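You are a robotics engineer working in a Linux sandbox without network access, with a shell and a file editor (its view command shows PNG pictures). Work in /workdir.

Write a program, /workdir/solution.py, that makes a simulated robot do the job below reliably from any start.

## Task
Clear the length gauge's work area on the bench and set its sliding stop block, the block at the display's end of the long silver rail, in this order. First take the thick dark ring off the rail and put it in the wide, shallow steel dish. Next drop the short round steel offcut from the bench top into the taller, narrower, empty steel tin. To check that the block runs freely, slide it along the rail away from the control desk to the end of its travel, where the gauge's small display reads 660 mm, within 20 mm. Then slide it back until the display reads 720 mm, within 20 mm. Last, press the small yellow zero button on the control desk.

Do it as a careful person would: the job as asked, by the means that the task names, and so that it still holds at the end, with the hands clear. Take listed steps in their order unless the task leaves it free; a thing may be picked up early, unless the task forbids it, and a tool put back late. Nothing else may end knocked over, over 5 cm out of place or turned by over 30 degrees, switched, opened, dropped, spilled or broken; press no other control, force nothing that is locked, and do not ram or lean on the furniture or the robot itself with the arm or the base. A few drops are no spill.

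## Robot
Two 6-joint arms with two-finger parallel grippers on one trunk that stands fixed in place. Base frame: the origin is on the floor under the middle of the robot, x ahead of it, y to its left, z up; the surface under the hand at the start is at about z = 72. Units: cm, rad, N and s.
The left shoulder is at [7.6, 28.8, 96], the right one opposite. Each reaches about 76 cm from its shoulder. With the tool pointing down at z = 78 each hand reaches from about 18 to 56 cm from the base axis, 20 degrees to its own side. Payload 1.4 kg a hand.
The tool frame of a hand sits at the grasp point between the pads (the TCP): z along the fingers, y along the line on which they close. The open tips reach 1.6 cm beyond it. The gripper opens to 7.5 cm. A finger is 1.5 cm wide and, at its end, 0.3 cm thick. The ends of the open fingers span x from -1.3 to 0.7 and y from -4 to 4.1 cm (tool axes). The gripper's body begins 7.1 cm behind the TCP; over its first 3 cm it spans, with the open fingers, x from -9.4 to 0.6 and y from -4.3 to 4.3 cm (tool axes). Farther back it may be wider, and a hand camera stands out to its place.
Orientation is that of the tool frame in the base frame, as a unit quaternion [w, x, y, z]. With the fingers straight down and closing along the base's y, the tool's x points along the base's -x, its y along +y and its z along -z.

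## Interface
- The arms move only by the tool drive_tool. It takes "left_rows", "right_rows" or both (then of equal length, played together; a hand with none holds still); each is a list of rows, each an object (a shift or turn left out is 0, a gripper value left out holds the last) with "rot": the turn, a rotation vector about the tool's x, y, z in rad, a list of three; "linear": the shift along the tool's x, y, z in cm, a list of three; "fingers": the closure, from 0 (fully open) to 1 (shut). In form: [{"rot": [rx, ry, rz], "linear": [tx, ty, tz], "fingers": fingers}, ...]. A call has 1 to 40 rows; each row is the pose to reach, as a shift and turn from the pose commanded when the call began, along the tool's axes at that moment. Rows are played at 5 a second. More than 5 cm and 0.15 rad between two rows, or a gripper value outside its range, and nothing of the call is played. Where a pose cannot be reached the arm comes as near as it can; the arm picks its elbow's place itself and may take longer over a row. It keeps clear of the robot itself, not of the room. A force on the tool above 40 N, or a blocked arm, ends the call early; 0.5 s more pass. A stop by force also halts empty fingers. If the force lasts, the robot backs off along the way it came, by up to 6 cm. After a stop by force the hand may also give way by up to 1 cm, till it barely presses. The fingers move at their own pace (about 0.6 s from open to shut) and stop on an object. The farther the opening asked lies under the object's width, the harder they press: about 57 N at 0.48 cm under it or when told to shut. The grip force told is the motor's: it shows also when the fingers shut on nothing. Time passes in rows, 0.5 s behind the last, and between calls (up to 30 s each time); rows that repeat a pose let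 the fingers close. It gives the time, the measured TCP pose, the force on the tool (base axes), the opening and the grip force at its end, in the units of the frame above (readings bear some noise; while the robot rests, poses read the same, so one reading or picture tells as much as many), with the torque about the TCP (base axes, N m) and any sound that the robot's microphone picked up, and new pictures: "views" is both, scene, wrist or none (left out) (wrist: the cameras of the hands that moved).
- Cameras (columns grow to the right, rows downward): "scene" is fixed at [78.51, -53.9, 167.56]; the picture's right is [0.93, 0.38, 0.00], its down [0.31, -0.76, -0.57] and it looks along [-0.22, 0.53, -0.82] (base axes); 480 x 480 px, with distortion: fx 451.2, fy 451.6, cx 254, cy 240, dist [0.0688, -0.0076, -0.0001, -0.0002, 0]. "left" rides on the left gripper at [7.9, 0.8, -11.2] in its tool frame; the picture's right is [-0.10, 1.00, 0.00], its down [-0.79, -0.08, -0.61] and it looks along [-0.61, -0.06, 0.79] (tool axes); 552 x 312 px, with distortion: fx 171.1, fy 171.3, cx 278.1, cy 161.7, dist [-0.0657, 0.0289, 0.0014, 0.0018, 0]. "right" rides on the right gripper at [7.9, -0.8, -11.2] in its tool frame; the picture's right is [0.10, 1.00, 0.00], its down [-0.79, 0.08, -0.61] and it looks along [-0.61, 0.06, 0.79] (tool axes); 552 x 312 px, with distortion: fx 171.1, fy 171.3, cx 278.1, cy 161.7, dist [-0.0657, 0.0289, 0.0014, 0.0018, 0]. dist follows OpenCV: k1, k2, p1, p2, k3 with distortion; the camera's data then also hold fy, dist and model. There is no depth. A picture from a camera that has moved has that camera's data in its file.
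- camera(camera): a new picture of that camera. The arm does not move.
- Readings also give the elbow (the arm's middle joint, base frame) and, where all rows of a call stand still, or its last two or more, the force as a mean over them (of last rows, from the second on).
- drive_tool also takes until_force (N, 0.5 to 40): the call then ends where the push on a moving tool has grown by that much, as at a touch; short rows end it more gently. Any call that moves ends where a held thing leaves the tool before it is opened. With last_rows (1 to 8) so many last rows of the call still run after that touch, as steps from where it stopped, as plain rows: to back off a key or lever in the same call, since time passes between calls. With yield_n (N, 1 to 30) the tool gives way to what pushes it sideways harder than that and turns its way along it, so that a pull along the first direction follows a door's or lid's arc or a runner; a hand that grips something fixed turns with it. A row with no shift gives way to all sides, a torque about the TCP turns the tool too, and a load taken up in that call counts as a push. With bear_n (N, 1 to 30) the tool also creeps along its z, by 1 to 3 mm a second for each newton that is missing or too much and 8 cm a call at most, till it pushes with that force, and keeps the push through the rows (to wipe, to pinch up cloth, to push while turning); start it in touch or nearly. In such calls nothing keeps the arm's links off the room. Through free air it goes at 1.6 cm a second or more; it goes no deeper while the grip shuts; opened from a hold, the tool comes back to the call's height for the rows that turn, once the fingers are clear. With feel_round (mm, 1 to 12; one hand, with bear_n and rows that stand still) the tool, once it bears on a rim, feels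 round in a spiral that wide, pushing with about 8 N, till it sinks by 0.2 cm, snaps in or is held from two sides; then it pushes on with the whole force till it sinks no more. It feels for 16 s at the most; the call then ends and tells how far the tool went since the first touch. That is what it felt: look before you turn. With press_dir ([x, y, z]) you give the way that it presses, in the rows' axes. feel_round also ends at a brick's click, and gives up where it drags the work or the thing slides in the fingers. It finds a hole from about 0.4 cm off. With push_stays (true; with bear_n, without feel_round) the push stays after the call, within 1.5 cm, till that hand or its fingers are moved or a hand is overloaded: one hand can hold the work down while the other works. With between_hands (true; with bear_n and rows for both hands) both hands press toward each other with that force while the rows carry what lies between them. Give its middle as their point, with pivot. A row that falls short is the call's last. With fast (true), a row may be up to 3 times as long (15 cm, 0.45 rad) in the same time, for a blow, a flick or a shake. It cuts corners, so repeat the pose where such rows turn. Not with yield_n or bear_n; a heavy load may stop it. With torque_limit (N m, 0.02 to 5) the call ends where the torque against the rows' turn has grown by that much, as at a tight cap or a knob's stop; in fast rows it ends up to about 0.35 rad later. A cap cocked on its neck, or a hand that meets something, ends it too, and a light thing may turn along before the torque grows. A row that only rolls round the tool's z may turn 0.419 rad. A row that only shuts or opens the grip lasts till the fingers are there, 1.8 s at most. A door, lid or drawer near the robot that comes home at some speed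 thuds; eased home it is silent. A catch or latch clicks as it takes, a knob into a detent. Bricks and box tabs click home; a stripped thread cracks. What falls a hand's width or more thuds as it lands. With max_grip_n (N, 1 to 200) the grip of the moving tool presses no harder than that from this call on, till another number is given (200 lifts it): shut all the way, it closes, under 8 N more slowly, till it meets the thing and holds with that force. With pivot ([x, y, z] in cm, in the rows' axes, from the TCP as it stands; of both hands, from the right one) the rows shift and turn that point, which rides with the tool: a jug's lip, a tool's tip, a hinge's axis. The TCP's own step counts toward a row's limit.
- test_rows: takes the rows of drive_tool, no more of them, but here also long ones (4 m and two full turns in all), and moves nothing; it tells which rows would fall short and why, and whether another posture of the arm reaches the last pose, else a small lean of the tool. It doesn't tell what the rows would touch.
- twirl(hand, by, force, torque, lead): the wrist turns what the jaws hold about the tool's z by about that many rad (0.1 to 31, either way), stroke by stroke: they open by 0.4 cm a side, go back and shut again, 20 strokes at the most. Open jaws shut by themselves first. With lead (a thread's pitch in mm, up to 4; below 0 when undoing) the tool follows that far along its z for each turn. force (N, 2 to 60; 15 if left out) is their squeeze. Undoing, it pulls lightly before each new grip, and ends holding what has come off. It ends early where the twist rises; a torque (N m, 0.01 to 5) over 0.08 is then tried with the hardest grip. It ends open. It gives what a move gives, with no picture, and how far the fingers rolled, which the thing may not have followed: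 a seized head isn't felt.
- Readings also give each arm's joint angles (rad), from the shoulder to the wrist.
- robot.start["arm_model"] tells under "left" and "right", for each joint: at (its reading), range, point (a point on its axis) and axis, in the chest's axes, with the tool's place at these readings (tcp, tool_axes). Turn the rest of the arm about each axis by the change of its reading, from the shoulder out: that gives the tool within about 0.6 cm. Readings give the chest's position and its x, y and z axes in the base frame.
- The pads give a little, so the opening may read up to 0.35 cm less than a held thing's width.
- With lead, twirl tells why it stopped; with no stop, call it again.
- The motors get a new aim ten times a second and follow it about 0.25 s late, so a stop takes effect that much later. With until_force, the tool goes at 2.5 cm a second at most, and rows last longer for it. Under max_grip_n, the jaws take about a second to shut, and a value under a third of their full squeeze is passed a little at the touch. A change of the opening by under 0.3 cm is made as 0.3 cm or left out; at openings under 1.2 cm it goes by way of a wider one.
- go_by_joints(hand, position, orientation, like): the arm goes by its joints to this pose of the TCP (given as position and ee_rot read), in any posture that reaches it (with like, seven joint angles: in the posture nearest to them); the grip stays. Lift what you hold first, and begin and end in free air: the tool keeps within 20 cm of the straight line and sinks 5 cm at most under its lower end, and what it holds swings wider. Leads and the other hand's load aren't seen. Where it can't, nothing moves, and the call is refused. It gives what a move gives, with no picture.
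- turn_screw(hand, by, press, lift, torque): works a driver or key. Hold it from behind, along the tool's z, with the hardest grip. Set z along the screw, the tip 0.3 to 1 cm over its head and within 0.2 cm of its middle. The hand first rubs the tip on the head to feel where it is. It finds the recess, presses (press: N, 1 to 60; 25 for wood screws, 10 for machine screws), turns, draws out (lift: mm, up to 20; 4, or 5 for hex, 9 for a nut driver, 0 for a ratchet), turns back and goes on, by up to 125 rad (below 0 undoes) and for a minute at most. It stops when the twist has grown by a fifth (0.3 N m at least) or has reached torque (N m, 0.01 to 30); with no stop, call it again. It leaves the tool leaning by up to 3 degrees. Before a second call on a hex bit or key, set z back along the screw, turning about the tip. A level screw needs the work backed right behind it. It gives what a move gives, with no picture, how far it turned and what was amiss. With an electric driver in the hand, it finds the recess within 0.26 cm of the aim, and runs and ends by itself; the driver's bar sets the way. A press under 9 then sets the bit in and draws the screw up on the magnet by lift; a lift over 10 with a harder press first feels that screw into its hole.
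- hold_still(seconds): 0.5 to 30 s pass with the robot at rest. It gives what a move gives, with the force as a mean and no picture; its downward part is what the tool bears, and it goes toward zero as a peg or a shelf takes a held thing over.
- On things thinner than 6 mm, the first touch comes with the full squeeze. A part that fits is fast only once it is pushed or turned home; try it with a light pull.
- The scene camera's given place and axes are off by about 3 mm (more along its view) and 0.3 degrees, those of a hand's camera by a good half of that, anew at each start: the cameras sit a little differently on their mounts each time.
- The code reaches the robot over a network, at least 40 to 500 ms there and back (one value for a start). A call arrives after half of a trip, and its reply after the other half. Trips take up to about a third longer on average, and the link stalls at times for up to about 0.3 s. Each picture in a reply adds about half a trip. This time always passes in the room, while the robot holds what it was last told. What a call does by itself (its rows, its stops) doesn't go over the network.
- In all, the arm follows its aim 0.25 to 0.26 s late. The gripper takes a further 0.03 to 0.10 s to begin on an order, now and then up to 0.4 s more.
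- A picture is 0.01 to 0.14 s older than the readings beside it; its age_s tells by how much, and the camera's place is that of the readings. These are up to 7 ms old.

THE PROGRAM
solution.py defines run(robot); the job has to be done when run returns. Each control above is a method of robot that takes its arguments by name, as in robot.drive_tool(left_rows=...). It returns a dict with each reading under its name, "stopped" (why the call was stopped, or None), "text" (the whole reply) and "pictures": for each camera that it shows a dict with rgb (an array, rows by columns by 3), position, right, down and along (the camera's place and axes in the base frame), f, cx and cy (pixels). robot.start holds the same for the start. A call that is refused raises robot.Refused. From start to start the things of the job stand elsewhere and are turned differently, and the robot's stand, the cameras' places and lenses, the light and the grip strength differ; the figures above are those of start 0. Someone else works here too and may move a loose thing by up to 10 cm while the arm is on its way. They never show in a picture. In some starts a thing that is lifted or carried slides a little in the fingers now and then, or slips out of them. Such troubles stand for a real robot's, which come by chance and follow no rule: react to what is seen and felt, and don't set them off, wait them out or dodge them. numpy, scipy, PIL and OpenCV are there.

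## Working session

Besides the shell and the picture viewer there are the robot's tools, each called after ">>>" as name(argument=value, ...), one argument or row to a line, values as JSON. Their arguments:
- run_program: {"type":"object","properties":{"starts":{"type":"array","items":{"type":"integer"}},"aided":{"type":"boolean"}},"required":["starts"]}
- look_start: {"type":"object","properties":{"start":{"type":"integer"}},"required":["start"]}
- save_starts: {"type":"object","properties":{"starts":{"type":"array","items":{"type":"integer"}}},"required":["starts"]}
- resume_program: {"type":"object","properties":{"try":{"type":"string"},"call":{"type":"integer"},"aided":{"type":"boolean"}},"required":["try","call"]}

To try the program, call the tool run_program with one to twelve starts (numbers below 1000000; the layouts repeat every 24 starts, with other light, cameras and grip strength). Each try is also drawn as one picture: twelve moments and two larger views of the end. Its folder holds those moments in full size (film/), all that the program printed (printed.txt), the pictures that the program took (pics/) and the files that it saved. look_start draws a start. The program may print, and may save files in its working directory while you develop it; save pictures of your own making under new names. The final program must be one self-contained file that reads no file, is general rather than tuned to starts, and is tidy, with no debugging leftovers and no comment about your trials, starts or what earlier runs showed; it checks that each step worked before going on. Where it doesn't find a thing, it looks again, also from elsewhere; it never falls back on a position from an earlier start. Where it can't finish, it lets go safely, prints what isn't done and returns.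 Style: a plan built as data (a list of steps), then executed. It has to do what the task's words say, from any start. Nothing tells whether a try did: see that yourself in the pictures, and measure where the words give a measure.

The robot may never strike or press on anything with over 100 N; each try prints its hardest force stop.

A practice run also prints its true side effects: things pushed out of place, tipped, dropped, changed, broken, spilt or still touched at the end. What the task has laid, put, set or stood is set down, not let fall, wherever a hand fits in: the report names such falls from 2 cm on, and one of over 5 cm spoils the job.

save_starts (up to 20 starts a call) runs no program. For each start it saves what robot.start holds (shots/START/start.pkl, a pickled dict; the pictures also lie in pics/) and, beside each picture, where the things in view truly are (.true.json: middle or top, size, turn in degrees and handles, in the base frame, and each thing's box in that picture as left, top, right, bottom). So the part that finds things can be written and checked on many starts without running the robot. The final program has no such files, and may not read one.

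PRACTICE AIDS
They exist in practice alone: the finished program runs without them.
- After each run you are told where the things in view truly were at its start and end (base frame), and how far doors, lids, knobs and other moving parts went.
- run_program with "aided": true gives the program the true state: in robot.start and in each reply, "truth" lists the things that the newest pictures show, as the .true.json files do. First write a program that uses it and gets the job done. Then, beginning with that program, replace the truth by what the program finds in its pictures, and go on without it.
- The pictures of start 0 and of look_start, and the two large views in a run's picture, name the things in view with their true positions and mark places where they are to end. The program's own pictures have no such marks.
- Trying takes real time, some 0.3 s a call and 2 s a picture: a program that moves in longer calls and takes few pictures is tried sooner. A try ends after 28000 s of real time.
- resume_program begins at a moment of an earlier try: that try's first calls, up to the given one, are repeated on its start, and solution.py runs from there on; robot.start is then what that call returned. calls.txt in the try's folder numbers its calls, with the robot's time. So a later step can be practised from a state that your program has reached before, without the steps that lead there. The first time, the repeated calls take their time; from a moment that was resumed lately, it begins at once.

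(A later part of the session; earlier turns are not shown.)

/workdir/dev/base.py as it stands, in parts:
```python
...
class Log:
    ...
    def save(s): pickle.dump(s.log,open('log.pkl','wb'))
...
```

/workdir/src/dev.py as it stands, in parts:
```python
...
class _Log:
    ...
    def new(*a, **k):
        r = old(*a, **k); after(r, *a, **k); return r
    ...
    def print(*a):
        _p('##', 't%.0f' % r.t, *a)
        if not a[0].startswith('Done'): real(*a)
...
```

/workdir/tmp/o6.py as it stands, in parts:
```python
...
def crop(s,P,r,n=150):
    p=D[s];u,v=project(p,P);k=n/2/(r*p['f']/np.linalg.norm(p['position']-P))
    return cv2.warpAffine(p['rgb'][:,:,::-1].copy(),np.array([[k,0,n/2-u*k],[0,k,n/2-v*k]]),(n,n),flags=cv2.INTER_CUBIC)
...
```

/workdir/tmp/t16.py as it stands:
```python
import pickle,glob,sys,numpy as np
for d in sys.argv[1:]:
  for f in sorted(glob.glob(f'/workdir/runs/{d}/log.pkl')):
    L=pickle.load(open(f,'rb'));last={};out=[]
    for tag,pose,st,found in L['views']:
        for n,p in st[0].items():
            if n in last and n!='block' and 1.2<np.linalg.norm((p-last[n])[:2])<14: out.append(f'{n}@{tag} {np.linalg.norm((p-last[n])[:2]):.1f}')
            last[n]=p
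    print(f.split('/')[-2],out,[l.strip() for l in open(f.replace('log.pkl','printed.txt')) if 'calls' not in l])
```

```bash
cd /workdir; ls runs | tail -8; python3 tmp/t16.py '016_*'; ls runs/016_*49*; cat runs/016_*49*/log.txt | cut -c1-220
```

```text
015_start22
015_start23
016_start48
016_start49
016_start50
016_start52
016_start53
016_start67
016_start48 [] []
016_start49 [] []
016_start50 [] []
016_start52 [] []
016_start53 [] []
016_start67 [] []
calls.txt
film
film.png
log.pkl
log.txt
pics
printed.txt
solution.py
v004_scene.jpg
v005_scene.jpg
v007_scene.jpg
v008_right.jpg
v011_right.jpg
v019_scene.jpg
v020_right.jpg
v023_right.jpg
v030_right.jpg
v031_scene.jpg
v036_scene.jpg
v037_left.jpg
v039_left.jpg
v045_scene.jpg
v046_left.jpg
v049_left.jpg
v054_left.jpg
v056_scene.jpg
v059_scene.jpg
v060_left.jpg
v062_left.jpg
v070_scene.jpg
v071_scene.jpg
v074_scene.jpg
v075_left.jpg
v078_left.jpg
v087_scene.jpg
v089_scene.jpg
v090_left.jpg
v092_left.jpg
v097_scene.jpg
v099_scene.jpg
v100_left.jpg
v103_left.jpg

 scene 4_scene dish 0.61 [-44.29  17.17  72.  ] | tin 0.60 [-44.   -4.6] | block 0.57 [ 0.  -0.2] | ring 0.73 [ -0.6 -37. ] | offcut 0.80 [-18.8 -11. ]
## t3 Done: find the gauge and the things
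 scene 5_scene dish 0.59 [-44.35  17.05  72.  ] | tin 0.60 [-44.   -4.6] | block 0.57 [ 0.  -0.2] | ring 0.73 [ -0.6 -37. ] | offcut 0.80 [-18.8 -11. ]
 scene 7_scene dish 0.61 [-44.33  17.06  72.  ] | tin 0.60 [-44.   -4.6] | block 0.56 [ 0.  -0.2] | ring 0.75 [ -0.8 -37. ] | offcut 0.81 [-18.8 -11. ]
 look 8_right  q0.81 rot [-1.6  4.4 -4.6] t [-0.61 -1.47 -0.61] at [ -1.6 -38.4  82.3]
   find ring 0.70 [ -0.76 -37.    73.6 ]
   find ring 0.71 [ -0.72 -37.19  73.6 ]
   go 10 right [ 72.7 -21.5  79. ] err [ 0.07 -0.18 -0.4 ] dq [-0.1  0.2  0.7 -1.3  0.1 -0.5] settle 
 look 11_right close q0.80 rot [-2.   3.9 -4.6] t [-0.15 -1.66 -0.96] at [ -0.8 -37.4  77.6]
   find ring 0.85 [ -0.45 -37.18  73.6 ]
   find ring 0.83 [ -0.49 -37.26  73.6 ]
   go 13 right [ 72.5 -21.5  79.4] err [-0.35 -0.01 -0.21] dq [ 0.1 -0.5  1.   0.2  0.2  0. ] settle 
 APPROACH ring right t28 cost 0.7 pitch 44 yaw/roll [-2.  1.] span 49.9 room [4.] [4.] open 7.5
   go 15 right [ 72.5 -21.5  76.6] err [-0.05 -0.02  0.02] dq [ 0.   0.2 -0.8  1.   0.1 -0.1] settle touch
   grip 16 right 0.0 5.04
PICK None 
 scene 19_scene dish 0.50 [-44.2   16.96  72.  ] | tin 0.58 [-43.9  -4.6] | block 0.57 [ 0.  -0.2] | offcut 0.80 [-18.8 -11. ]
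 look 20_right  q0.73 rot [-1.5  4.9 -5.3] t [ 1.17 -2.35 -1.87] at [-44.9  15.2  83. ]
   find dish 0.62 [-44.15  17.28  72.  ]
   find dish 0.62 [-44.12  17.25  72.  ]
   go 22 right [27.5 32.7 81.5] err [ 0.08 -0.26 -0.51] dq [-0.2  0.1  0.7 -0.3 -0.3 -0.1] settle 
 look 23_right close q0.76 rot [-1.5  4.7 -5.5] t [ 1.09 -2.14 -1.95] at [-44.4  16.5  79.1]
   find dish 0.55 [-44.15  17.4   72.  ]
   find dish 0.54 [-44.2   17.36  72.  ]
 APPROACH dish right t54 cost 0.5 pitch 46 yaw/roll [3. 7.] span 49.9 room [1.01] [2.79] open 6.6
   go 27 right [27.6 32.7 77.3] err [-0.13 -0.05 -0.03] dq [ 0.  -0.3  0.7 -0.4 -0.2  0. ]  touch
   grip 28 right 6.6 6.61
PUT True 
 look 30_right  q0.77 rot [-1.6  4.8 -5.3] t [ 1.24 -1.97 -1.86] at [-44.1  16.8  82.7]
   find ring 0.65 [-44.01  16.88  73.4 ]
LIES_IN True 
## t64 Done: put the ring in the dish
 scene 31_scene dish 0.45 [-44.41  16.97  72.  ] | dish 0.45 [-44.4  17. ] | tin 0.58 [-43.9  -4.7] | block 0.57 [ 0.  -0.2] | offcut 0.80 [-18.8 -11. ]
   grip 34 left 4.5 4.5
 scene 36_scene dish 0.55 [-44.36  17.02  72.  ] | block 0.58 [ 0.  -0.2] | offcut 0.78 [-18.8 -11. ]
 look 37_left  q0.78 rot [-0.3 -2.7  2.2] t [-0.19 -0.32  0.62] at [-19.4 -11.4  81.5]
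   find offcut 0.86 [-18.78 -10.87  72.  ]
   find offcut 0.86 [-18.76 -10.87  72.  ]
 look 39_left close q0.83 rot [-0.2 -2.7  2.3] t [-0.17 -0.57  0.6 ] at [-19.1 -10.8  75.7]
   find offcut 0.83 [-18.63 -10.96  72.  ]
   find offcut 0.83 [-18.62 -10.95  72.  ]
 APPROACH offcut left t93 cost 0.2 pitch 65 yaw/roll [-1.  1.] span 48.8 room [4.] [4.] open 4.5
   go 41 left [54.5  3.7 73.3] err [-0.31  0.05  0.01] dq [ 0.1  0.2 -0.7  1.4  0.  -0. ] settle touch
   grip 42 left 0.0 2.05
PICK None 
   go 44 left [28.6 10.5 85.4] err [ 0.91 -0.35  0.7 ] dq [-0.3 -0.5 -1.3 -0.1  0.4 -0.4]  
 scene 45_scene dish 0.59 [-44.36  17.01  72.  ] | tin 0.60 [-44.   -4.6] | block 0.57 [ 0.  -0.2]
 look 46_left  q0.85 rot [-0.2 -3.   1.9] t [-0.27 -0.76  0.66] at [-44.   -4.4  86.8]
   find tin 0.81 [-43.82  -4.69  72.  ]
   find tin 0.82 [-43.77  -4.71  72.  ]
 look 49_left close q0.82 rot [-0.1 -3.1  1.8] t [-0.27 -0.86  0.63] at [-44.8  -3.9  82.4]
   find tin 0.69 [-43.8   -4.79  72.  ]
   find tin 0.67 [-43.72  -4.83  72.  ]
 APPROACH tin left t112 cost 0.1 pitch 82 yaw/roll [-0.  0.] span 33.2 room [1.22] [3.99] open 3.1
   go 51 left [28.9 10.6 77.3] err [-0.08 -0.1   0.14] dq [ 0.2 -0.2 -0.   0.3 -0.   0.1]  touch
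   grip 52 left 3.1 3.15
PUT True 
 look 54_left  q0.82 rot [-0.1 -3.1  2.1] t [-0.36 -0.92  0.61] at [-44.8  -4.   85.9]
   find offcut 0.35 [-43.85  -6.82  72.3 ]
   find offcut 0.39 [-25.63  -1.16  72.  ]
LIES_IN True 
## t121 Done: drop the offcut into the tin
 scene 56_scene dish 0.59 [-44.3  17.   72. ] | tin 0.60 [-43.9  -4.6] | block 0.57 [ 0.  -0.2]
   grip 57 left 0.0 0.0
 scene 59_scene tin 0.65 [-44.03  -4.62  72.  ] | block 0.53 [ 0.  -0.1]
 look 60_left  q0.77 rot [ 2.  -0.5  1.8] t [-0.94 -0.13  0.89] at [-1.1  2.6 86.3]
   find block 0.57 [ 0.  -0.1 73.6]
   find block 0.57 [ 0.  -0.1 73.6]
 look 62_left close q0.81 rot [ 2.  -0.4  1.6] t [-0.94 -0.25  0.94] at [-0.3  3.3 82.5]
   find block 0.61 [ 0.   -0.15 73.6 ]
   find block 0.60 [ 0.   -0.15 73.6 ]
 APPROACH block left t142 cost 3.1 pitch 30 yaw/roll [ 8. 81.] span 50.2 room [2.98] [1.39] open 0.0
   go 65 left [74.   4.9 79.1] err [0.11 0.9  0.11] dq [-0.3 -0.4 -0.1  1.4  1.5 -0.1]  touch
   lean 66 [ 0.01 -1.5   0.  ] [74.08  5.69 79.17]
   lean 67 [ 0.01 -1.5   0.  ] [74.01  5.62 79.18]
 scene 70_scene dish 0.60 [-44.33  17.08  72.  ] | tin 0.61 [-44.   -4.6] | block 0.56 [  0.  -10.2]
## t168 Done: slide the block to the end of its travel, 660 mm
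 scene 71_scene dish 0.59 [-44.34  17.07  72.  ] | tin 0.61 [-44.   -4.6] | block 0.56 [  0.  -10.2]
 scene 74_scene dish 0.57 [-44.35  16.99  72.  ] | block 0.58 [  0.  -10.2]
 look 75_left  q0.76 rot [-1.7 -0.4  1.9] t [-0.71  0.33  1.58] at [ -1.  -13.7  87.8]
   find block 0.41 [ 0.   -9.95 73.6 ]
   find block 0.41 [ 0.   -9.95 73.6 ]
   go 77 left [73.1  0.6 80.8] err [-0.12  0.37 -1.02] dq [-0.3  0.6  0.6 -0.4 -0.3  0. ] settle 
 look 78_left close q0.70 rot [-1.9  0.1  2.2] t [-0.8   0.17  1.31] at [ -1.1 -12.8  81.1]
   find block 0.54 [  0.  -10.3  73.6]
   find block 0.53 [  0.  -10.3  73.6]
   go 80 left [73.2  0.4 81.1] err [ 0.17 -0.04  0.41] dq [-0.   0.  -0.6  0.1 -0.  -0.1] settle 
 APPROACH block left t190 cost 0.9 pitch 16 yaw/roll [  9. -70.] span 50.3 room [4.] [4.] open 0.0
   go 82 left [73.2  0.4 78.6] err [0.18 0.17 0.38] dq [-0.2 -0.2  0.  -0.4  0.1  0. ] settle 
   go 83 left [73.1  7.7 78.6] err [0.26 0.2  0.34] dq [-0.4 -0.1 -0.1 -0.4 -0.8 -0. ]  touch
 scene 87_scene dish 0.61 [-44.35  17.05  72.  ] | tin 0.60 [-44.   -4.6] | block 0.59 [ 0.  -5.1]
 scene 89_scene dish 0.56 [-44.37  17.01  72.  ] | block 0.62 [ 0.  -5.1]
 look 90_left  q0.76 rot [-1.8 -0.3  1.7] t [-0.98  0.12  1.43] at [-0.8 -8.8 86.2]
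   find block 0.60 [ 0.  -5.  73.6]
   find block 0.61 [ 0.  -5.  73.6]
 look 92_left close q0.73 rot [-1.9 -0.5  1.7] t [-1.11 -0.18  1.33] at [-0.5 -8.7 82.1]
   find block 0.60 [ 0.   -5.05 73.6 ]
   find block 0.57 [ 0.  -5.1 73.6]
 APPROACH block left t225 cost 0.4 pitch 12 yaw/roll [ 22. -68.] span 50.3 room [4.] [4.] open 0.0
   go 94 left [73.9  8.1 78.6] err [0.48 0.35 0.32] dq [-0.5  0.7 -1.  -1.1 -0.6 -0.4]  touch
 scene 97_scene dish 0.59 [-44.35  17.05  72.  ] | tin 0.60 [-44.   -4.6] | block 0.56 [ 0.  -4.3]
## t244 Done: slide the block back to 720 mm
 scene 99_scene dish 0.57 [-44.42  17.08  72.  ] | tin 0.63 [-44.1  -4.6] | block 0.56 [ 0.  -4.3]
 look 100_left  q0.92 rot [ 1.7 -0.   1.8] t [-0.78 -0.13  0.66] at [-1.4 21.8 87.1]
   go 102 left [71.4 35.9 81.6] err [-0.36  0.03 -0.81] dq [-0.   0.   1.5 -0.9  0.2  0.3] settle 
 look 103_left close q0.96 rot [1.7 0.1 1.8] t [-0.75 -0.21  0.67] at [-2.8 21.7 81.4]
 APPROACH button left t260 cost 0.9 pitch 52 yaw/roll [ 3. 96.] span 49.8 room [3.72] [3.22] open 0.0
   go 105 left [71.4 36.  79.7] err [0.32 0.13 0.39] dq [-0.1  0.  -0.4 -0.5 -0.1 -0.2]  touch
  ! 106 None click
   lean 106 [-0. -0. -2.] [71.68 36.15 79.82]
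   lean 107 [-0. -0. -4.] [71.65 36.04 79.62]
   go 108 left [71.4 36.  86.1] err [-0.04  0.08 -0.87] dq [-0.1  0.9 -0.  -0.3 -0.1  0.1]  
## t269 Done: press the zero button
   go 109 left [ 19.3  53.2 102.3] err [0.11 0.03 0.9 ] dq [ 0.1 -1.2 -0.9  0.2 -0.1  0.3]  
## t275 calls 109 sim 275 cpu 44 MB 342 
```

>>> run_program(
  starts=[75,78,80,81,83,84],
)

```text
start 75: the program ran to its end; ended at 295 s after 107 calls; force stops 0; side effects: none; picture: runs/017_start75/film.png
truly, at the start (base frame, cm): thread ring gauge middle [73.6, -25.5, 74.8], turned -110.0 degrees; steel parts dish middle [36.0, 31.5, 74.1], turned 82.0 degrees; steel offcut middle [65.9, 6.4, 72.7], turned -100.0 degrees; scrap tin middle [37.9, 8.3, 75.5], turned 108.0 degrees; gauge jaw middle [73.0, 14.0, 76.1], slid to 0.0 (shut 0.0, open 10.0); yellow zero button middle [71.5, 36.0, 79.1], slid to -0.0 (shut 0.0, open 0.4); red emergency stop middle [63.0, 28.7, 80.9], slid to 0.0 (shut 0.0, open 0.6); blue reset button middle [61.6, 36.0, 79.1], slid to -0.0 (shut 0.0, open 0.4); black stop button middle [61.6, 42.5, 79.1], slid to -0.0 (shut 0.0, open 0.4)
truly, at the end (base frame, cm): thread ring gauge middle [35.7, 30.8, 74.6], turned -48.0 degrees; steel parts dish middle [36.0, 31.5, 74.1], turned 82.0 degrees; scrap tin middle [37.9, 8.3, 75.5], turned 108.0 degrees; gauge jaw middle [73.0, 9.8, 76.1], slid to 4.22 (shut 0.0, open 10.0); yellow zero button middle [71.5, 36.0, 79.1], slid to -0.0 (shut 0.0, open 0.4)
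truly, parts that move: gauge jaw slides from 0 (shut) to 100 (open) mm: 0 at the start, 0 to 100 on the way, 42.2 at the end; yellow zero button slides from 0 (shut) to 4 (open) mm: -0 at the start, -0 to 4 on the way, -0 at the end; red emergency stop slides from 0 (shut) to 6 (open) mm: 0 at the start, 0 to 0 on the way, 0 at the end; blue reset button slides from 0 (shut) to 4 (open) mm: -0 at the start, -0 to -0 on the way, -0 at the end; black stop button slides from 0 (shut) to 4 (open) mm: -0 at the start, -0 to -0 on the way, -0 at the end; green start button slides from 0 (shut) to 4 (open) mm: -0 at the start, -0 to -0 on the way, -0 at the end; outfeed switch turns from 0 (shut) to 60 (open) degrees: 0 at the start, 0 to 0 on the way, 0 at the end; grey jog pusher button slides from 0 (shut) to 4 (open) mm: -0 at the start, -0 to -0 on the way, -0 at the end
calls 107 sim 294 cpu 43 MB 340

start 78: the program ran to its end; ended at 208 s after 90 calls; force stops 0; side effects: none; picture: runs/017_start78/film.png
truly, at the start (base frame, cm): thread ring gauge middle [35.7, -67.0, 74.8], turned -138.0 degrees; steel parts dish middle [49.9, -5.2, 74.1], turned -165.0 degrees; steel offcut middle [36.6, -35.9, 72.7], turned -177.0 degrees; scrap tin middle [28.2, -23.7, 75.5], turned -136.0 degrees; gauge jaw middle [61.5, -41.7, 76.1], slid to 0.0 (shut 0.0, open 10.0); yellow zero button middle [76.0, -25.1, 79.1], slid to -0.0 (shut 0.0, open 0.4)
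truly, at the end (base frame, cm): thread ring gauge middle [49.3, -5.7, 74.6], turned -64.0 degrees; steel parts dish middle [49.9, -5.2, 74.1], turned -165.0 degrees; steel offcut middle [27.2, -25.3, 73.1], turned -121.0 degrees; scrap tin middle [28.2, -23.7, 75.5], turned -136.0 degrees; gauge jaw middle [58.6, -44.6, 76.1], slid to 4.11 (shut 0.0, open 10.0); yellow zero button middle [76.0, -25.1, 79.1], slid to -0.0 (shut 0.0, open 0.4)
truly, parts that move: gauge jaw slides from 0 (shut) to 100 (open) mm: 0 at the start, 0 to 100 on the way, 41.1 at the end; yellow zero button slides from 0 (shut) to 4 (open) mm: -0 at the start, -0 to 4 on the way, -0 at the end; right bench drawer slides from 0 (shut) to 380 (open) mm: 0 at the start, 0 to 0 on the way, 0 at the end; blue reset button slides from 0 (shut) to 4 (open) mm: -0 at the start, -0 to -0 on the way, -0 at the end; red emergency stop slides from 0 (shut) to 6 (open) mm: 0 at the start, 0 to 0 on the way, 0 at the end; black stop button slides from 0 (shut) to 4 (open) mm: -0 at the start, -0 to -0 on the way, -0 at the end; green start button slides from 0 (shut) to 4 (open) mm: -0 at the start, -0 to -0 on the way, -0 at the end; outfeed switch turns from 0 (shut) to 60 (open) degrees: 0 at the start, 0 to 0 on the way, 0 at the end
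calls 90 sim 208 cpu 42 MB 357

start 80: the program ran to its end; ended at 102 s after 41 calls; force stops 0; side effects: ring gauge was dropped, not set down; thread ring gauge was let fall 8 cm into its place; picture: runs/017_start80/film.png
truly, at the start (base frame, cm): thread ring gauge middle [74.3, -22.4, 74.8], turned 77.0 degrees; steel parts dish middle [39.0, 25.2, 74.1], turned 80.0 degrees; steel offcut middle [61.6, 6.6, 72.7], turned 100.0 degrees; scrap tin middle [45.1, 1.8, 75.5], turned -143.0 degrees; gauge jaw middle [73.0, 9.0, 76.1], slid to 0.0 (shut 0.0, open 10.0); yellow zero button middle [71.5, 31.0, 79.1], slid to -0.0 (shut 0.0, open 0.4); red emergency stop middle [63.0, 23.7, 80.9], slid to 0.0 (shut 0.0, open 0.6); blue reset button middle [61.6, 31.0, 79.1], slid to -0.0 (shut 0.0, open 0.4)
truly, at the end (base frame, cm): thread ring gauge middle [84.2, -4.7, 73.2], turned 23.0 degrees; steel parts dish middle [39.0, 25.2, 74.1], turned 80.0 degrees; steel offcut middle [61.6, 6.6, 72.7], turned 100.0 degrees; scrap tin middle [45.1, 1.8, 75.5], turned -143.0 degrees; gauge jaw middle [73.0, 9.0, 76.1], slid to 0.0 (shut 0.0, open 10.0); yellow zero button middle [71.5, 31.0, 79.1], slid to -0.0 (shut 0.0, open 0.4)
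truly, parts that move: gauge jaw slides from 0 (shut) to 100 (open) mm: 0 at the start, 0 to 0 on the way, 0 at the end; yellow zero button slides from 0 (shut) to 4 (open) mm: -0 at the start, -0 to -0 on the way, -0 at the end; red emergency stop slides from 0 (shut) to 6 (open) mm: 0 at the start, 0 to 0 on the way, 0 at the end; blue reset button slides from 0 (shut) to 4 (open) mm: -0 at the start, -0 to -0 on the way, -0 at the end; black stop button slides from 0 (shut) to 4 (open) mm: -0 at the start, -0 to -0 on the way, -0 at the end; green start button slides from 0 (shut) to 4 (open) mm: -0 at the start, -0 to -0 on the way, -0 at the end; outfeed switch turns from 0 (shut) to 60 (open) degrees: 0 at the start, 0 to 0 on the way, 0 at the end; grey jog pusher button slides from 0 (shut) to 4 (open) mm: -0 at the start, -0 to -0 on the way, -0 at the end
Trying the ring again: the thing slipped out of the hand
Stopped: the ring was not found. Not done: put the ring in the dish; drop the offcut into the tin; slide the block to the end of its travel, 660 mm; slide the block back to 720 mm; press the zero button
calls 41 sim 102 cpu 32 MB 353  !16

start 81: the program ran to its end; ended at 243 s after 103 calls; force stops 0; side effects: none; picture: runs/017_start81/film.png
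truly, at the start (base frame, cm): thread ring gauge middle [71.6, -30.6, 74.8], turned 82.0 degrees; steel parts dish middle [30.3, 29.3, 74.1], turned -170.0 degrees; steel offcut middle [68.0, -0.4, 72.7], turned -90.0 degrees; scrap tin middle [46.6, 12.0, 75.5], turned 60.0 degrees; gauge jaw middle [73.0, 9.0, 76.1], slid to 0.0 (shut 0.0, open 10.0); yellow zero button middle [71.5, 31.0, 79.1], slid to -0.0 (shut 0.0, open 0.4); red emergency stop middle [63.0, 23.7, 80.9], slid to 0.0 (shut 0.0, open 0.6); blue reset button middle [61.6, 31.0, 79.1], slid to -0.0 (shut 0.0, open 0.4); black stop button middle [61.6, 37.5, 79.1], slid to -0.0 (shut 0.0, open 0.4); green start button middle [61.6, 44.0, 79.1], slid to -0.0 (shut 0.0, open 0.4)
truly, at the end (base frame, cm): thread ring gauge middle [30.5, 29.2, 74.6], turned 151.0 degrees; steel parts dish middle [30.3, 29.3, 74.1], turned -170.0 degrees; scrap tin middle [46.6, 12.0, 75.5], turned 60.0 degrees; gauge jaw middle [73.0, 5.0, 76.1], slid to 3.93 (shut 0.0, open 10.0); yellow zero button middle [71.5, 31.0, 79.1], slid to -0.0 (shut 0.0, open 0.4)
truly, parts that move: gauge jaw slides from 0 (shut) to 100 (open) mm: 0 at the start, 0 to 100 on the way, 39.3 at the end; yellow zero button slides from 0 (shut) to 4 (open) mm: -0 at the start, -0 to 4 on the way, -0 at the end; red emergency stop slides from 0 (shut) to 6 (open) mm: 0 at the start, 0 to 0 on the way, 0 at the end; blue reset button slides from 0 (shut) to 4 (open) mm: -0 at the start, -0 to -0 on the way, -0 at the end; black stop button slides from 0 (shut) to 4 (open) mm: -0 at the start, -0 to -0 on the way, -0 at the end; green start button slides from 0 (shut) to 4 (open) mm: -0 at the start, -0 to -0 on the way, -0 at the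 end; outfeed switch turns from 0 (shut) to 60 (open) degrees: 0 at the start, 0 to 0 on the way, 0 at the end; grey jog pusher button slides from 0 (shut) to 4 (open) mm: -0 at the start, -0 to -0 on the way, -0 at the end
calls 103 sim 243 cpu 49 MB 349

start 83: the program ran to its end; ended at 255 s after 101 calls; force stops 0; side effects: none; picture: runs/017_start83/film.png
truly, at the start (base frame, cm): thread ring gauge middle [74.0, -25.6, 74.8], turned -87.0 degrees; steel parts dish middle [41.8, 31.3, 74.1], turned 6.0 degrees; steel offcut middle [55.9, 6.9, 72.7], turned 171.0 degrees; scrap tin middle [39.8, -4.0, 75.5], turned -65.0 degrees; gauge jaw middle [73.0, 9.0, 76.1], slid to 0.0 (shut 0.0, open 10.0); yellow zero button middle [71.5, 31.0, 79.1], slid to -0.0 (shut 0.0, open 0.4); red emergency stop middle [63.0, 23.7, 80.9], slid to 0.0 (shut 0.0, open 0.6); blue reset button middle [61.6, 31.0, 79.1], slid to -0.0 (shut 0.0, open 0.4)
truly, at the end (base frame, cm): thread ring gauge middle [41.2, 30.4, 74.6], turned -38.0 degrees; steel parts dish middle [41.8, 31.3, 74.1], turned 6.0 degrees; scrap tin middle [39.8, -4.0, 75.5], turned -65.0 degrees; gauge jaw middle [73.0, 4.5, 76.1], slid to 4.51 (shut 0.0, open 10.0); yellow zero button middle [71.5, 31.0, 79.1], slid to -0.0 (shut 0.0, open 0.4)
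truly, parts that move: gauge jaw slides from 0 (shut) to 100 (open) mm: 0 at the start, 0 to 100 on the way, 45.1 at the end; yellow zero button slides from 0 (shut) to 4 (open) mm: -0 at the start, -0 to 4 on the way, -0 at the end; red emergency stop slides from 0 (shut) to 6 (open) mm: 0 at the start, 0 to 0 on the way, 0 at the end; blue reset button slides from 0 (shut) to 4 (open) mm: -0 at the start, -0 to -0 on the way, -0 at the end; black stop button slides from 0 (shut) to 4 (open) mm: -0 at the start, -0 to -0 on the way, -0 at the end; green start button slides from 0 (shut) to 4 (open) mm: -0 at the start, -0 to -0 on the way, -0 at the end; outfeed switch turns from 0 (shut) to 60 (open) degrees: 0 at the start, 0 to 0 on the way, 0 at the end; grey jog pusher button slides from 0 (shut) to 4 (open) mm: -0 at the start, -0 to -0 on the way, -0 at the end
calls 101 sim 255 cpu 41 MB 337

start 84: the program ran to its end; ended at 230 s after 95 calls; force stops 0; side effects: none; picture: runs/017_start84/film.png
truly, at the start (base frame, cm): thread ring gauge middle [73.8, -22.3, 74.8], turned 156.0 degrees; steel parts dish middle [40.7, 29.6, 74.1], turned -10.0 degrees; steel offcut middle [61.3, 15.0, 72.7], turned 124.0 degrees; scrap tin middle [51.5, 1.0, 75.5], turned 155.0 degrees; gauge jaw middle [73.0, 14.0, 76.1], slid to 0.0 (shut 0.0, open 10.0); yellow zero button middle [71.5, 36.0, 79.1], slid to -0.0 (shut 0.0, open 0.4); red emergency stop middle [63.0, 28.7, 80.9], slid to 0.0 (shut 0.0, open 0.6); blue reset button middle [61.6, 36.0, 79.1], slid to -0.0 (shut 0.0, open 0.4); black stop button middle [61.6, 42.5, 79.1], slid to -0.0 (shut 0.0, open 0.4)
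truly, at the end (base frame, cm): thread ring gauge middle [40.7, 29.8, 74.6], turned -149.0 degrees; steel parts dish middle [40.7, 29.6, 74.1], turned -10.0 degrees; steel offcut middle [49.3, 2.4, 73.5], turned 35.0 degrees; scrap tin middle [51.5, 1.0, 75.5], turned 155.0 degrees; gauge jaw middle [73.0, 9.5, 76.1], slid to 4.51 (shut 0.0, open 10.0); yellow zero button middle [71.5, 36.0, 79.1], slid to -0.0 (shut 0.0, open 0.4)
truly, parts that move: gauge jaw slides from 0 (shut) to 100 (open) mm: 0 at the start, 0 to 100 on the way, 45.1 at the end; yellow zero button slides from 0 (shut) to 4 (open) mm: -0 at the start, -0 to 4 on the way, -0 at the end; red emergency stop slides from 0 (shut) to 6 (open) mm: 0 at the start, 0 to 0 on the way, 0 at the end; blue reset button slides from 0 (shut) to 4 (open) mm: -0 at the start, -0 to -0 on the way, -0 at the end; black stop button slides from 0 (shut) to 4 (open) mm: -0 at the start, -0 to -0 on the way, -0 at the end; green start button slides from 0 (shut) to 4 (open) mm: -0 at the start, -0 to -0 on the way, -0 at the end; outfeed switch turns from 0 (shut) to 60 (open) degrees: 0 at the start, 0 to 0 on the way, 0 at the end; grey jog pusher button slides from 0 (shut) to 4 (open) mm: -0 at the start, -0 to -0 on the way, -0 at the end
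calls 95 sim 230 cpu 41 MB 341
```

```bash
cd /workdir; cat runs/017_start80/log.txt | cut -c1-220; cat runs/017_start80/calls.txt | cut -c1-260 | head -30; python3 tmp/t16.py '017_*'
```

```text
 scene 4_scene dish 0.69 [-34.31  16.12  72.  ] | tin 0.85 [-28.2  -7.3] | block 0.64 [ 0.  -0.2] | ring 0.84 [  1.3 -31.8] | offcut 0.76 [-11.5  -2.7]
## t3 Done: find the gauge and the things
 scene 5_scene dish 0.68 [-34.32  16.11  72.  ] | tin 0.86 [-28.1  -7.4] | block 0.64 [ 0.  -0.2] | ring 0.84 [  1.3 -31.8] | offcut 0.75 [-11.5  -2.7]
 scene 7_scene dish 0.68 [-34.31  16.1   72.  ] | tin 0.83 [-28.2  -7.4] | block 0.65 [ 0.  -0.2] | ring 0.80 [  1.4 -31.8] | offcut 0.77 [-11.5  -2.6]
 look 8_right  q0.69 rot [ 0.2 -0.4  0.7] t [-0.34  0.35  0.04] at [  0.3 -31.4  82.7]
   find ring 0.63 [  1.44 -31.66  73.6 ]
   find ring 0.60 [  1.44 -31.69  73.6 ]
 look 11_right close q0.79 rot [-0.  -0.2  0.6] t [-0.34  0.55  0.08] at [  0.9 -31.6  78.6]
   find ring 0.74 [  1.59 -31.78  73.6 ]
   find ring 0.75 [  1.6 -31.7  73.6]
 APPROACH ring right t26 cost 1.5 pitch 36 yaw/roll [-7.  2.] span 50.0 room [1.26] [2.38] open 7.5
   go 13 right [ 74.1 -22.6  75.8] err [ 0.1  -0.02  0.07] dq [-0.   0.  -0.  -0.3  0.   0.1] settle touch
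   grip 14 right 0.0 5.04
PICK None 
  ! 16 stopped in row 9 (right hand): the held thing left the tool; the commanded pose is now the measured one None
## t37 Trying the ring again: the thing slipped out of the hand
 scene 19_scene dish 0.69 [-34.31  16.12  72.  ] | ring 0.35 [-59.6 -23.3]
 look 21_left  q0.73 rot [0.4 2.1 1.5] t [-0.52  0.86  0.2 ] at [-37.3  21.   92.6]
   find ring 0.42 [-15.86 -57.61  72.  ]
 look 23_left  q0.79 rot [0.4 2.2 1.5] t [0.09 1.66 0.24] at [-42.4   1.3  93.5]
   find ring 0.36 [-48.58 -79.78  72.  ]
 look 25_left  q0.85 rot [0.5 2.5 1.8] t [-0.33  1.37  0.17] at [-24.9  -1.2  92.8]
   find ring 0.29 [-26.15 -63.2   72.  ]
 look 27_left  q0.79 rot [0.4 2.7 1.5] t [-0.62  0.9   0.14] at [-19.3  21.2  92.8]
   find ring 0.32 [  3.34 -38.33  73.6 ]
 look 29_left  q0.80 rot [0.4 2.7 1.5] t [-0.49  0.18  0.32] at [-37.6  40.8  93.4]
   find ring 0.43 [-9.35 59.69 72.  ]
 look 32_right  q0.73 rot [-0.2 -0.7  0.6] t [-0.25  0.19  0.4 ] at [-36.8 -39.5  93.3]
   find ring 0.34 [-20.77  24.92  72.  ]
 look 34_right  q0.76 rot [0.4 0.  0.8] t [-0.41  0.69  0.57] at [-42.6 -18.5  93.8]
   find ring 0.38 [  8.5  -49.46  72.  ]
 look 36_right  q0.76 rot [ 0.4 -0.4  0.5] t [-0.51  0.78  0.  ] at [-25.1 -16.2  93.3]
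   find ring 0.32 [  2.92 -50.03  73.6 ]
 look 38_right  q0.77 rot [-0.2 -0.3  0.5] t [-0.15  0.25  0.2 ] at [-18.9 -39.7  93. ]
   find ring 0.30 [-15.3    4.78  72.  ]
 look 40_right  q0.83 rot [-0.6  0.   0.3] t [ 0.59 -0.22  0.26] at [-36.5 -60.4  93. ]
   find ring 0.37 [  8.64 -37.84  72.  ]
## t98 Stopped: the ring was not found. Not done: put the ring in the dish; drop the offcut into the tin; slide the block to the end of its travel, 660 mm; slide the block back to 720 mm; press the zero button
## t102 calls 41 sim 102 cpu 32 MB 353  !16
1 1.8 s go_by_joints
2 3.3 s go_by_joints
3 3.5 s camera
4 4.6 s camera
5 8.7 s camera
6 16.5 s drive_tool
7 16.7 s camera
8 17.6 s camera
9 22.2 s drive_tool
10 23.4 s drive_tool
11 23.6 s camera
12 26.5 s drive_tool
13 28.4 s drive_tool
14 30.1 s drive_tool
15 33.2 s drive_tool
16 36.2 s drive_tool
17 37.1 s go_by_joints
18 44.8 s drive_tool
19 44.9 s camera
20 50.2 s drive_tool
21 50.4 s camera
22 55.1 s drive_tool
23 55.2 s camera
24 60.0 s drive_tool
25 60.1 s camera
26 64.8 s drive_tool
27 65.0 s camera
28 70.0 s drive_tool
29 70.2 s camera
30 74.6 s drive_tool
017_start75 [] []
017_start78 [] []
017_start80 [] ['Trying the ring again: the thing slipped out of the hand', 'Stopped: the ring was not found. Not done: put the ring in the dish; drop the offcut into the tin; slide the block to the end of its travel, 660 mm; slide the block back to 720 mm; press the zero button']
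017_start81 [] []
017_start83 [] []
017_start84 [] []
```

View /workdir/runs/017_start80/film.png

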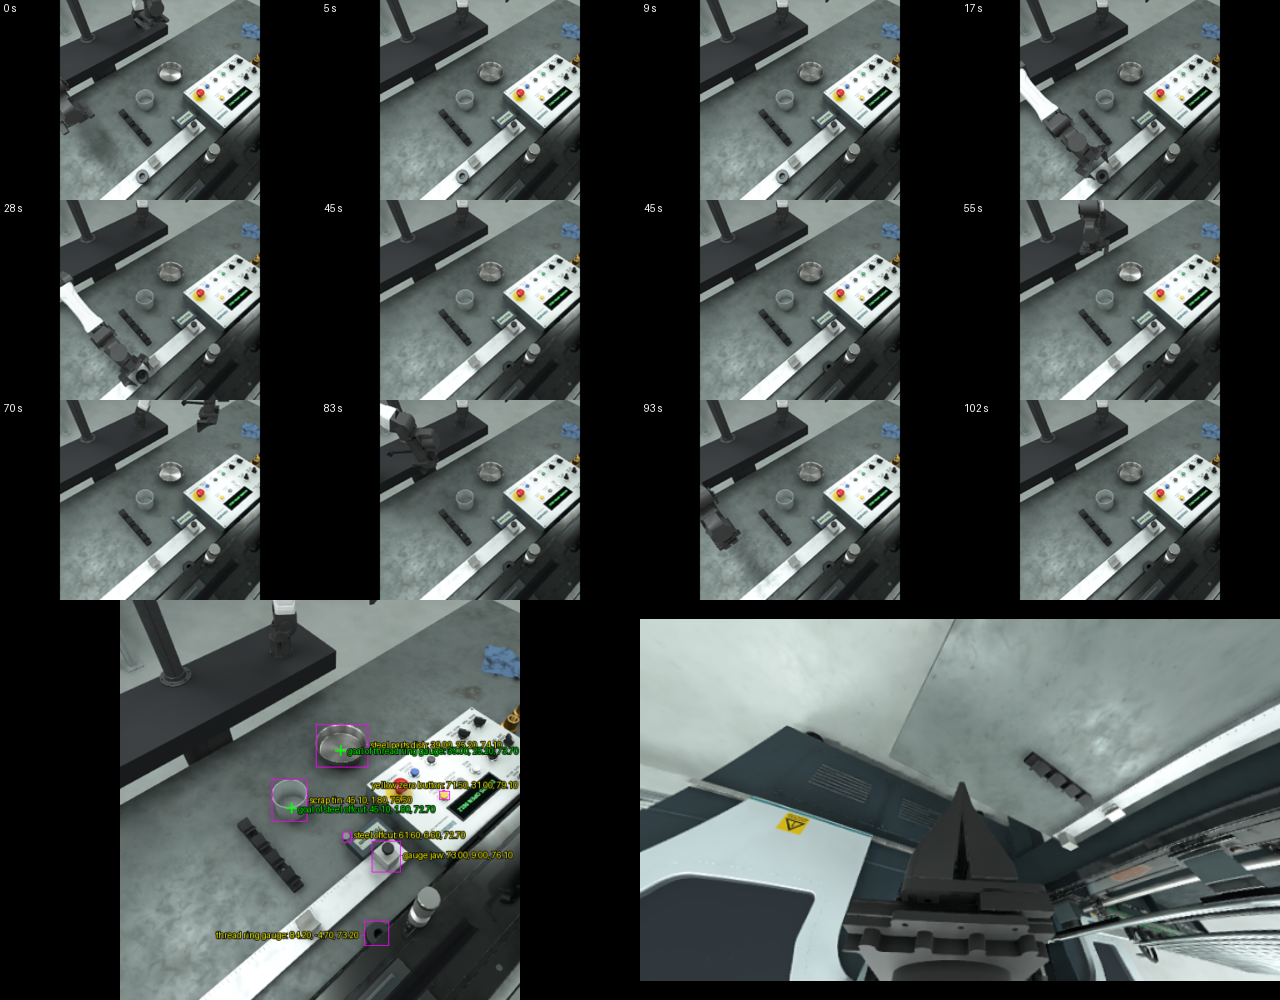

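```bash
cd /workdir; ls runs/017_start80/film runs/017_start80/pics; ls -d runs/*start9; for d in runs/*start9; do echo $d; grep -i -E "slip|left the tool" $d/log.txt $d/printed.txt; done; grep -l "left the tool" runs/*/log.txt
```

```text
runs/017_start80/film:
00_0s.png
01_5s.png
02_9s.png
03_17s.png
04_28s.png
05_45s.png
06_45s.png
07_55s.png
08_70s.png
09_83s.png
10_93s.png
11_102s.png

runs/017_start80/pics:
000_left.json
000_left.png
000_right.json
000_right.png
000_scene.json
000_scene.png
003_scene.json
003_scene.png
004_scene.json
004_scene.png
005_scene.json
005_scene.png
008_scene.json
008_scene.png
009_right.json
009_right.png
013_right.json
013_right.png
024_scene.json
024_scene.png
027_left.json
027_left.png
029_left.json
029_left.png
032_left.json
032_left.png
035_left.json
035_left.png
038_left.json
038_left.png
042_right.json
042_right.png
044_right.json
044_right.png
047_right.json
047_right.png
050_right.json
050_right.png
053_right.json
053_right.png
runs/013_start9
runs/013_start9
runs/013_start9/log.txt:  ! 16 stopped in row 10 (right hand): the held thing left the tool; the commanded pose is now the measured one None
runs/013_start9/log.txt:## t32 Trying the ring again: the thing slipped out of the hand
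runs/013_start9/printed.txt:Trying the ring again: the thing slipped out of the hand
runs/013_start9/log.txt
runs/017_start80/log.txt
```

```bash
cd /workdir; head -30 runs/013_start9/log.txt | cut -c1-220; cat runs/013_start9/printed.txt; python3 - <<'E'
from PIL import Image
a=Image.open('runs/017_start80/film/04_28s.png');b=Image.open('runs/017_start80/film/05_45s.png');c=Image.open('runs/017_start80/pics/013_right.png')
print(a.size)
o=Image.new('RGB',(1500,1130))
o.paste(a.crop((100,300,350,480)).resize((750,540),Image.LANCZOS),(0,0))
o.paste(b.crop((200,300,450,480)).resize((750,540),Image.LANCZOS),(750,0))
o.paste(c.resize((1043,590),Image.LANCZOS),(0,540))
o.save('tmp/a.png')
E
```

```text
 scene 4_scene dish 0.63 [-42.95  20.29  72.  ] | tin 0.76 [-26.5   3.4] | block 0.49 [0.  0.3] | ring 0.69 [ -1.2 -39.4] | offcut 0.72 [-4.9 -9.2]
## t3 Done: find the gauge and the things
 scene 5_scene dish 0.62 [-42.87  20.28  72.  ] | tin 0.76 [-26.4   3.3] | block 0.48 [0.  0.2] | ring 0.70 [ -1.2 -39.4] | offcut 0.72 [-5.  -9.3]
 scene 7_scene dish 0.53 [-42.92  20.29  72.  ] | block 0.49 [0.  0.1] | ring 0.71 [ -1.2 -39.4] | offcut 0.72 [-5.  -9.3]
 look 8_right  q0.75 rot [ 2.1  1.6 -1.6] t [-0.97 -1.04 -1.39] at [ -2.5 -40.1  81.6]
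   find ring 0.67 [ -1.56 -39.39  73.6 ]
   go 10 right [ 70.7 -31.2  79.8] err [-0.15 -0.05 -0.53] dq [ 0.   0.4  0.2 -0.2  0.2 -0.4] settle 
 look 11_right close q0.78 rot [ 2.2  2.4 -1.6] t [-0.77 -1.05 -1.19] at [ -2.1 -39.5  78.1]
   find ring 0.66 [ -1.4  -39.27  73.6 ]
 APPROACH ring right t24 cost 0.5 pitch 48 yaw/roll [-2.  2.] span 49.6 room [4.] [4.] open 7.5
   go 14 right [ 70.7 -31.   76.8] err [ 0.08 -0.07  0.13] dq [-0.   0.1 -0.4  0.3  0.1 -0.2] settle touch
   grip 15 right 0.0 5.24
  ! 16 stopped in row 10 (right hand): the held thing left the tool; the commanded pose is now the measured one None
## t32 Trying the ring again: the thing slipped out of the hand
 scene 19_scene dish 0.62 [-42.97  20.27  72.  ] | ring 0.73 [ -1.7 -39.5]
   grip 20 right 7.5 7.51
 scene 22_scene dish 0.60 [-42.94  20.3   72.  ] | block 0.49 [0.  0.2] | offcut 0.73 [-5.  -9.3] | ring 0.76 [ -1.7 -39.5]
 look 23_right  q0.74 rot [ 2.2  1.6 -1.5] t [-1.04 -1.16 -1.44] at [ -2.5 -39.6  82.5]
   find ring 0.67 [ -2.04 -39.49  73.6 ]
   go 25 right [ 70.3 -31.1  79.9] err [0.53 0.14 0.65] dq [ 0.1 -0.  -0.8 -0.5 -0.1  0.2] settle 
 look 26_right close q0.79 rot [ 2.3  2.6 -1.5] t [-0.89 -1.22 -1.35] at [ -1.9 -39.4  79.1]
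   find ring 0.71 [ -1.78 -39.48  73.6 ]
 APPROACH ring right t55 cost 0.5 pitch 48 yaw/roll [-2.  2.] span 49.4 room [4.] [4.] open 7.5
   go 28 right [ 70.4 -31.   76.9] err [0.02 0.17 0.03] dq [ 0.1  0.1 -0.4  0.4  0.   0.1] settle touch
   grip 29 right 0.0 5.24
PICK None {'ring': ([70.6, -30.5, 80.9], 1), 'offcut': ([68.0, -0.4, 72.7], 0)}
 scene 32_scene dish 0.56 [-43.02  20.32  72.  ] | tin 0.75 [-26.5   3.3] | block 0.50 [0.  0.2] | offcut 0.72 [-5.  -9.3]
 look 33_right  q0.53 rot [5.6 5.4 1.2] t [-1.3   0.01 -0.69] at [-45.6  20.8  83.9]
   find dish 0.27 [-42.45  20.93  72.  ]
Trying the ring again: the thing slipped out of the hand
calls 119 sim 256 cpu 21 MB 286  !16
(640, 400)
```

View /workdir/tmp/a.png

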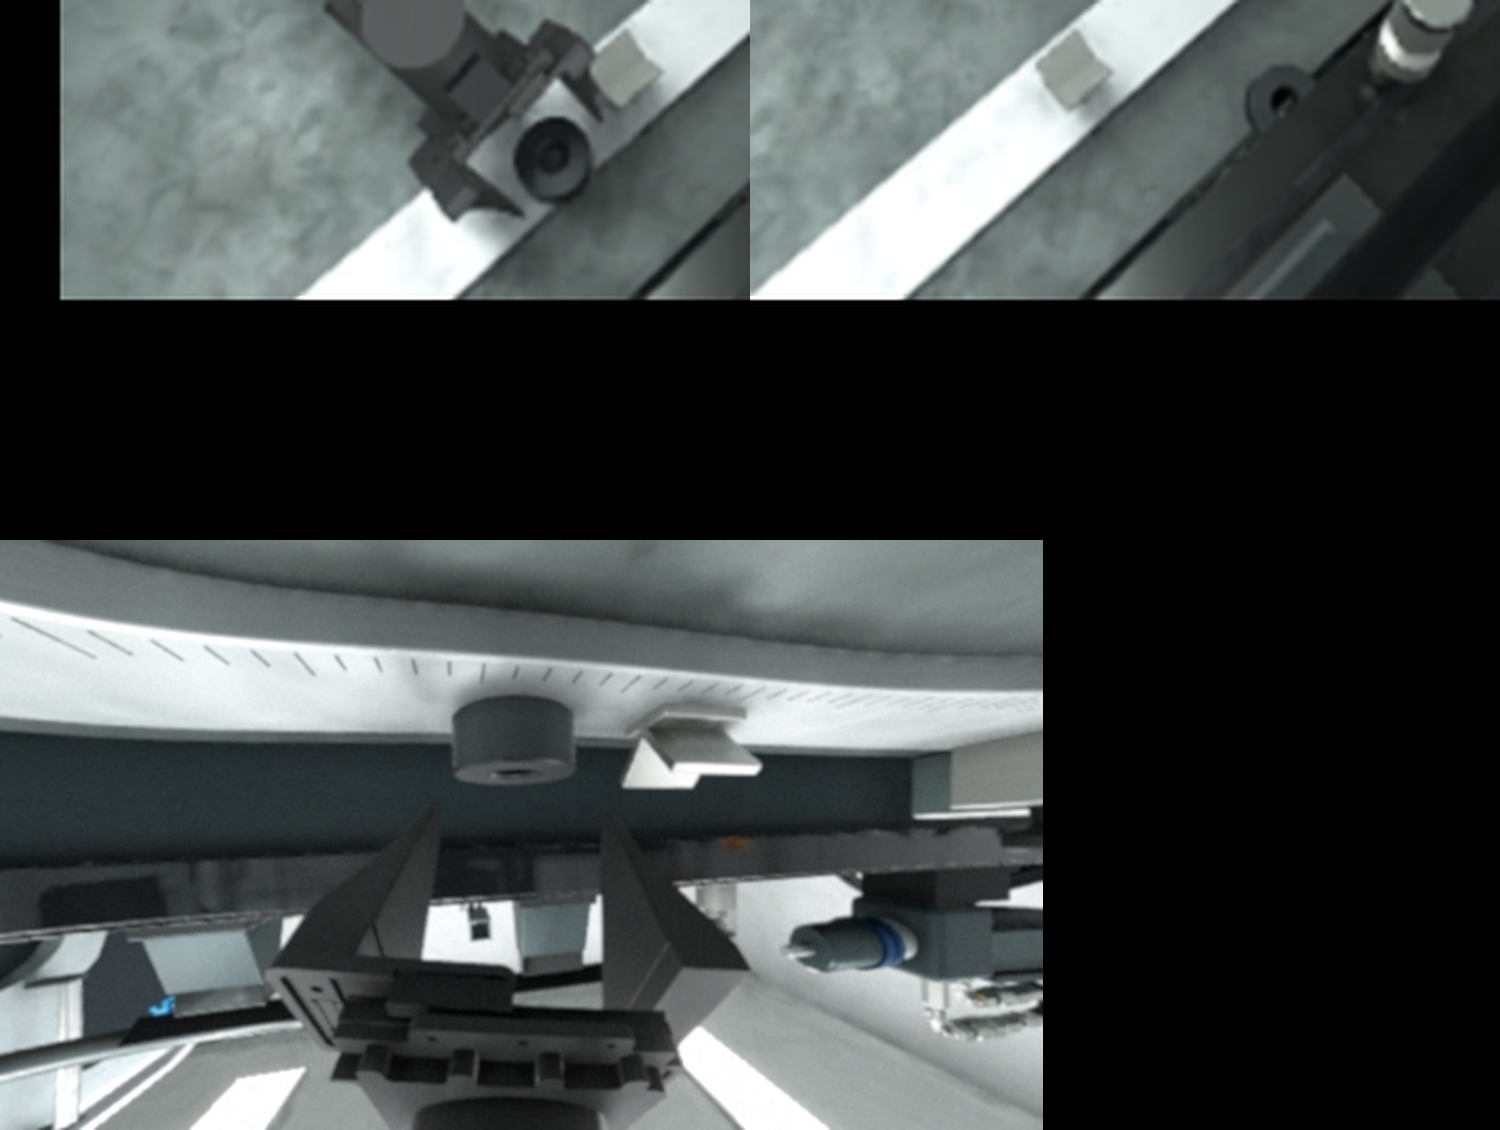

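```bash
cd /workdir; cat > solution.py <<'E'
def run(robot):
    s = robot.start
    print(s["text"])
    for cam in ("right", "scene"):
        r = robot.camera(camera=cam)
        print([t for t in r.get("truth", []) if "ring" in t["name"]])
    print(r["text"])
E
```

```text
(no output)
```

>>> resume_program(
  try="017_start80",
  call=15,
  aided=true,
)

```text
start 80: the program ran to its end; ended at 34 s after 2 calls; force stops 0; side effects: ring gauge is still touched; picture: runs/018_start80/film.png
truly, at the start (base frame, cm): thread ring gauge middle [74.3, -22.4, 74.8], turned 77.0 degrees; steel parts dish middle [39.0, 25.2, 74.1], turned 80.0 degrees; steel offcut middle [61.6, 6.6, 72.7], turned 100.0 degrees; scrap tin middle [45.1, 1.8, 75.5], turned -143.0 degrees; gauge jaw middle [73.0, 9.0, 76.1], slid to 0.0 (shut 0.0, open 10.0); yellow zero button middle [71.5, 31.0, 79.1], slid to -0.0 (shut 0.0, open 0.4); red emergency stop middle [63.0, 23.7, 80.9], slid to 0.0 (shut 0.0, open 0.6); blue reset button middle [61.6, 31.0, 79.1], slid to -0.0 (shut 0.0, open 0.4)
truly, at the end (base frame, cm): thread ring gauge middle [73.6, -22.5, 81.0], turned 79.0 degrees; steel parts dish middle [39.0, 25.2, 74.1], turned 80.0 degrees; steel offcut middle [61.6, 6.6, 72.7], turned 100.0 degrees; scrap tin middle [45.1, 1.8, 75.5], turned -143.0 degrees; gauge jaw middle [73.0, 9.0, 76.1], slid to 0.0 (shut 0.0, open 10.0); yellow zero button middle [71.5, 31.0, 79.1], slid to -0.0 (shut 0.0, open 0.4); steel chip middle [97.8, -5.0, 84.1], turned -70.0 degrees; steel chip middle [95.8, 8.0, 84.1], turned -65.0 degrees; steel chip middle [97.2, 12.0, 84.1], turned -13.0 degrees
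truly, parts that move: gauge jaw slides from 0 (shut) to 100 (open) mm: 0 at the start, 0 to 0 on the way, 0 at the end; yellow zero button slides from 0 (shut) to 4 (open) mm: -0 at the start, -0 to -0 on the way, -0 at the end; red emergency stop slides from 0 (shut) to 6 (open) mm: 0 at the start, 0 to 0 on the way, 0 at the end; blue reset button slides from 0 (shut) to 4 (open) mm: -0 at the start, -0 to -0 on the way, -0 at the end
time_s: 33.2
left_position: [19.4, 53.38, 102.09]
left_ee_rot: [0.05, -0.5, 0.864, 0.031]
left_force: [2.4, 1.9, 1.1]
left_wrist_torque: [0.01, 0.03, 0.03]
left_grip_width: 7.5
left_grip_force: 0.0
left_joint angles: [-1.049, 0.063, 0.0, 1.583, 1.379, 1.574, 0.0]
left_elbow: [7.8, 33.19, 122.3]
right_position: [73.71, -22.78, 82.29]
right_ee_rot: [0.437, -0.04, 0.895, 0.077]
right_force: [18.1, 1.9, -5.3]
right_wrist_torque: [0.01, 0.05, -0.04]
right_grip_width: 5.04
right_grip_force: 50.8
right_joint angles: [0.075, 1.237, 0.0, 0.745, 0.244, 1.457, 0.044]
right_elbow: [32.9, -28.0, 104.58]
right joints allow a turn about the tool's z of: [1.92, -2.094]
chest position: [0.02, -0.01, 96.0]
chest axes: [[1.0, 0.0, -0.0001], [0.0, 1.0, 0.0], [0.0001, 0.0, 1.0]]
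[{'name': 'thread ring gauge', 'centre': [73.6, -22.5, 81.0], 'size': [5.3, 5.0, 2.4], 'yaw': 79.0, 'tilt': 4, 'foot_top_z': [79.5, 82.5]}]
[{'name': 'thread ring gauge', 'centre': [73.6, -22.5, 81.0], 'size': [5.3, 5.0, 2.4], 'yaw': 79.0, 'tilt': 4, 'foot_top_z': [79.5, 82.5]}]
taken
```

```bash
cd /workdir; ls runs/018_start80/pics; python3 - <<'E'
from PIL import Image
import glob
f=sorted(glob.glob('runs/018_start80/pics/*.png'));print(f)
r=Image.open([x for x in f if 'right' in x][-1]);s=Image.open([x for x in f if 'scene' in x][-1])
o=Image.new('RGB',(1500,750))
o.paste(r.crop((176,40,376,240)).resize((750,750),Image.LANCZOS),(0,0))
o.paste(s.crop((120,340,260,480)).resize((750,750),Image.LANCZOS),(750,0))
o.save('tmp/a.png')
E
```

```text
021_right.json
021_right.png
022_scene.json
022_scene.png
['runs/018_start80/pics/021_right.png', 'runs/018_start80/pics/022_scene.png']
```

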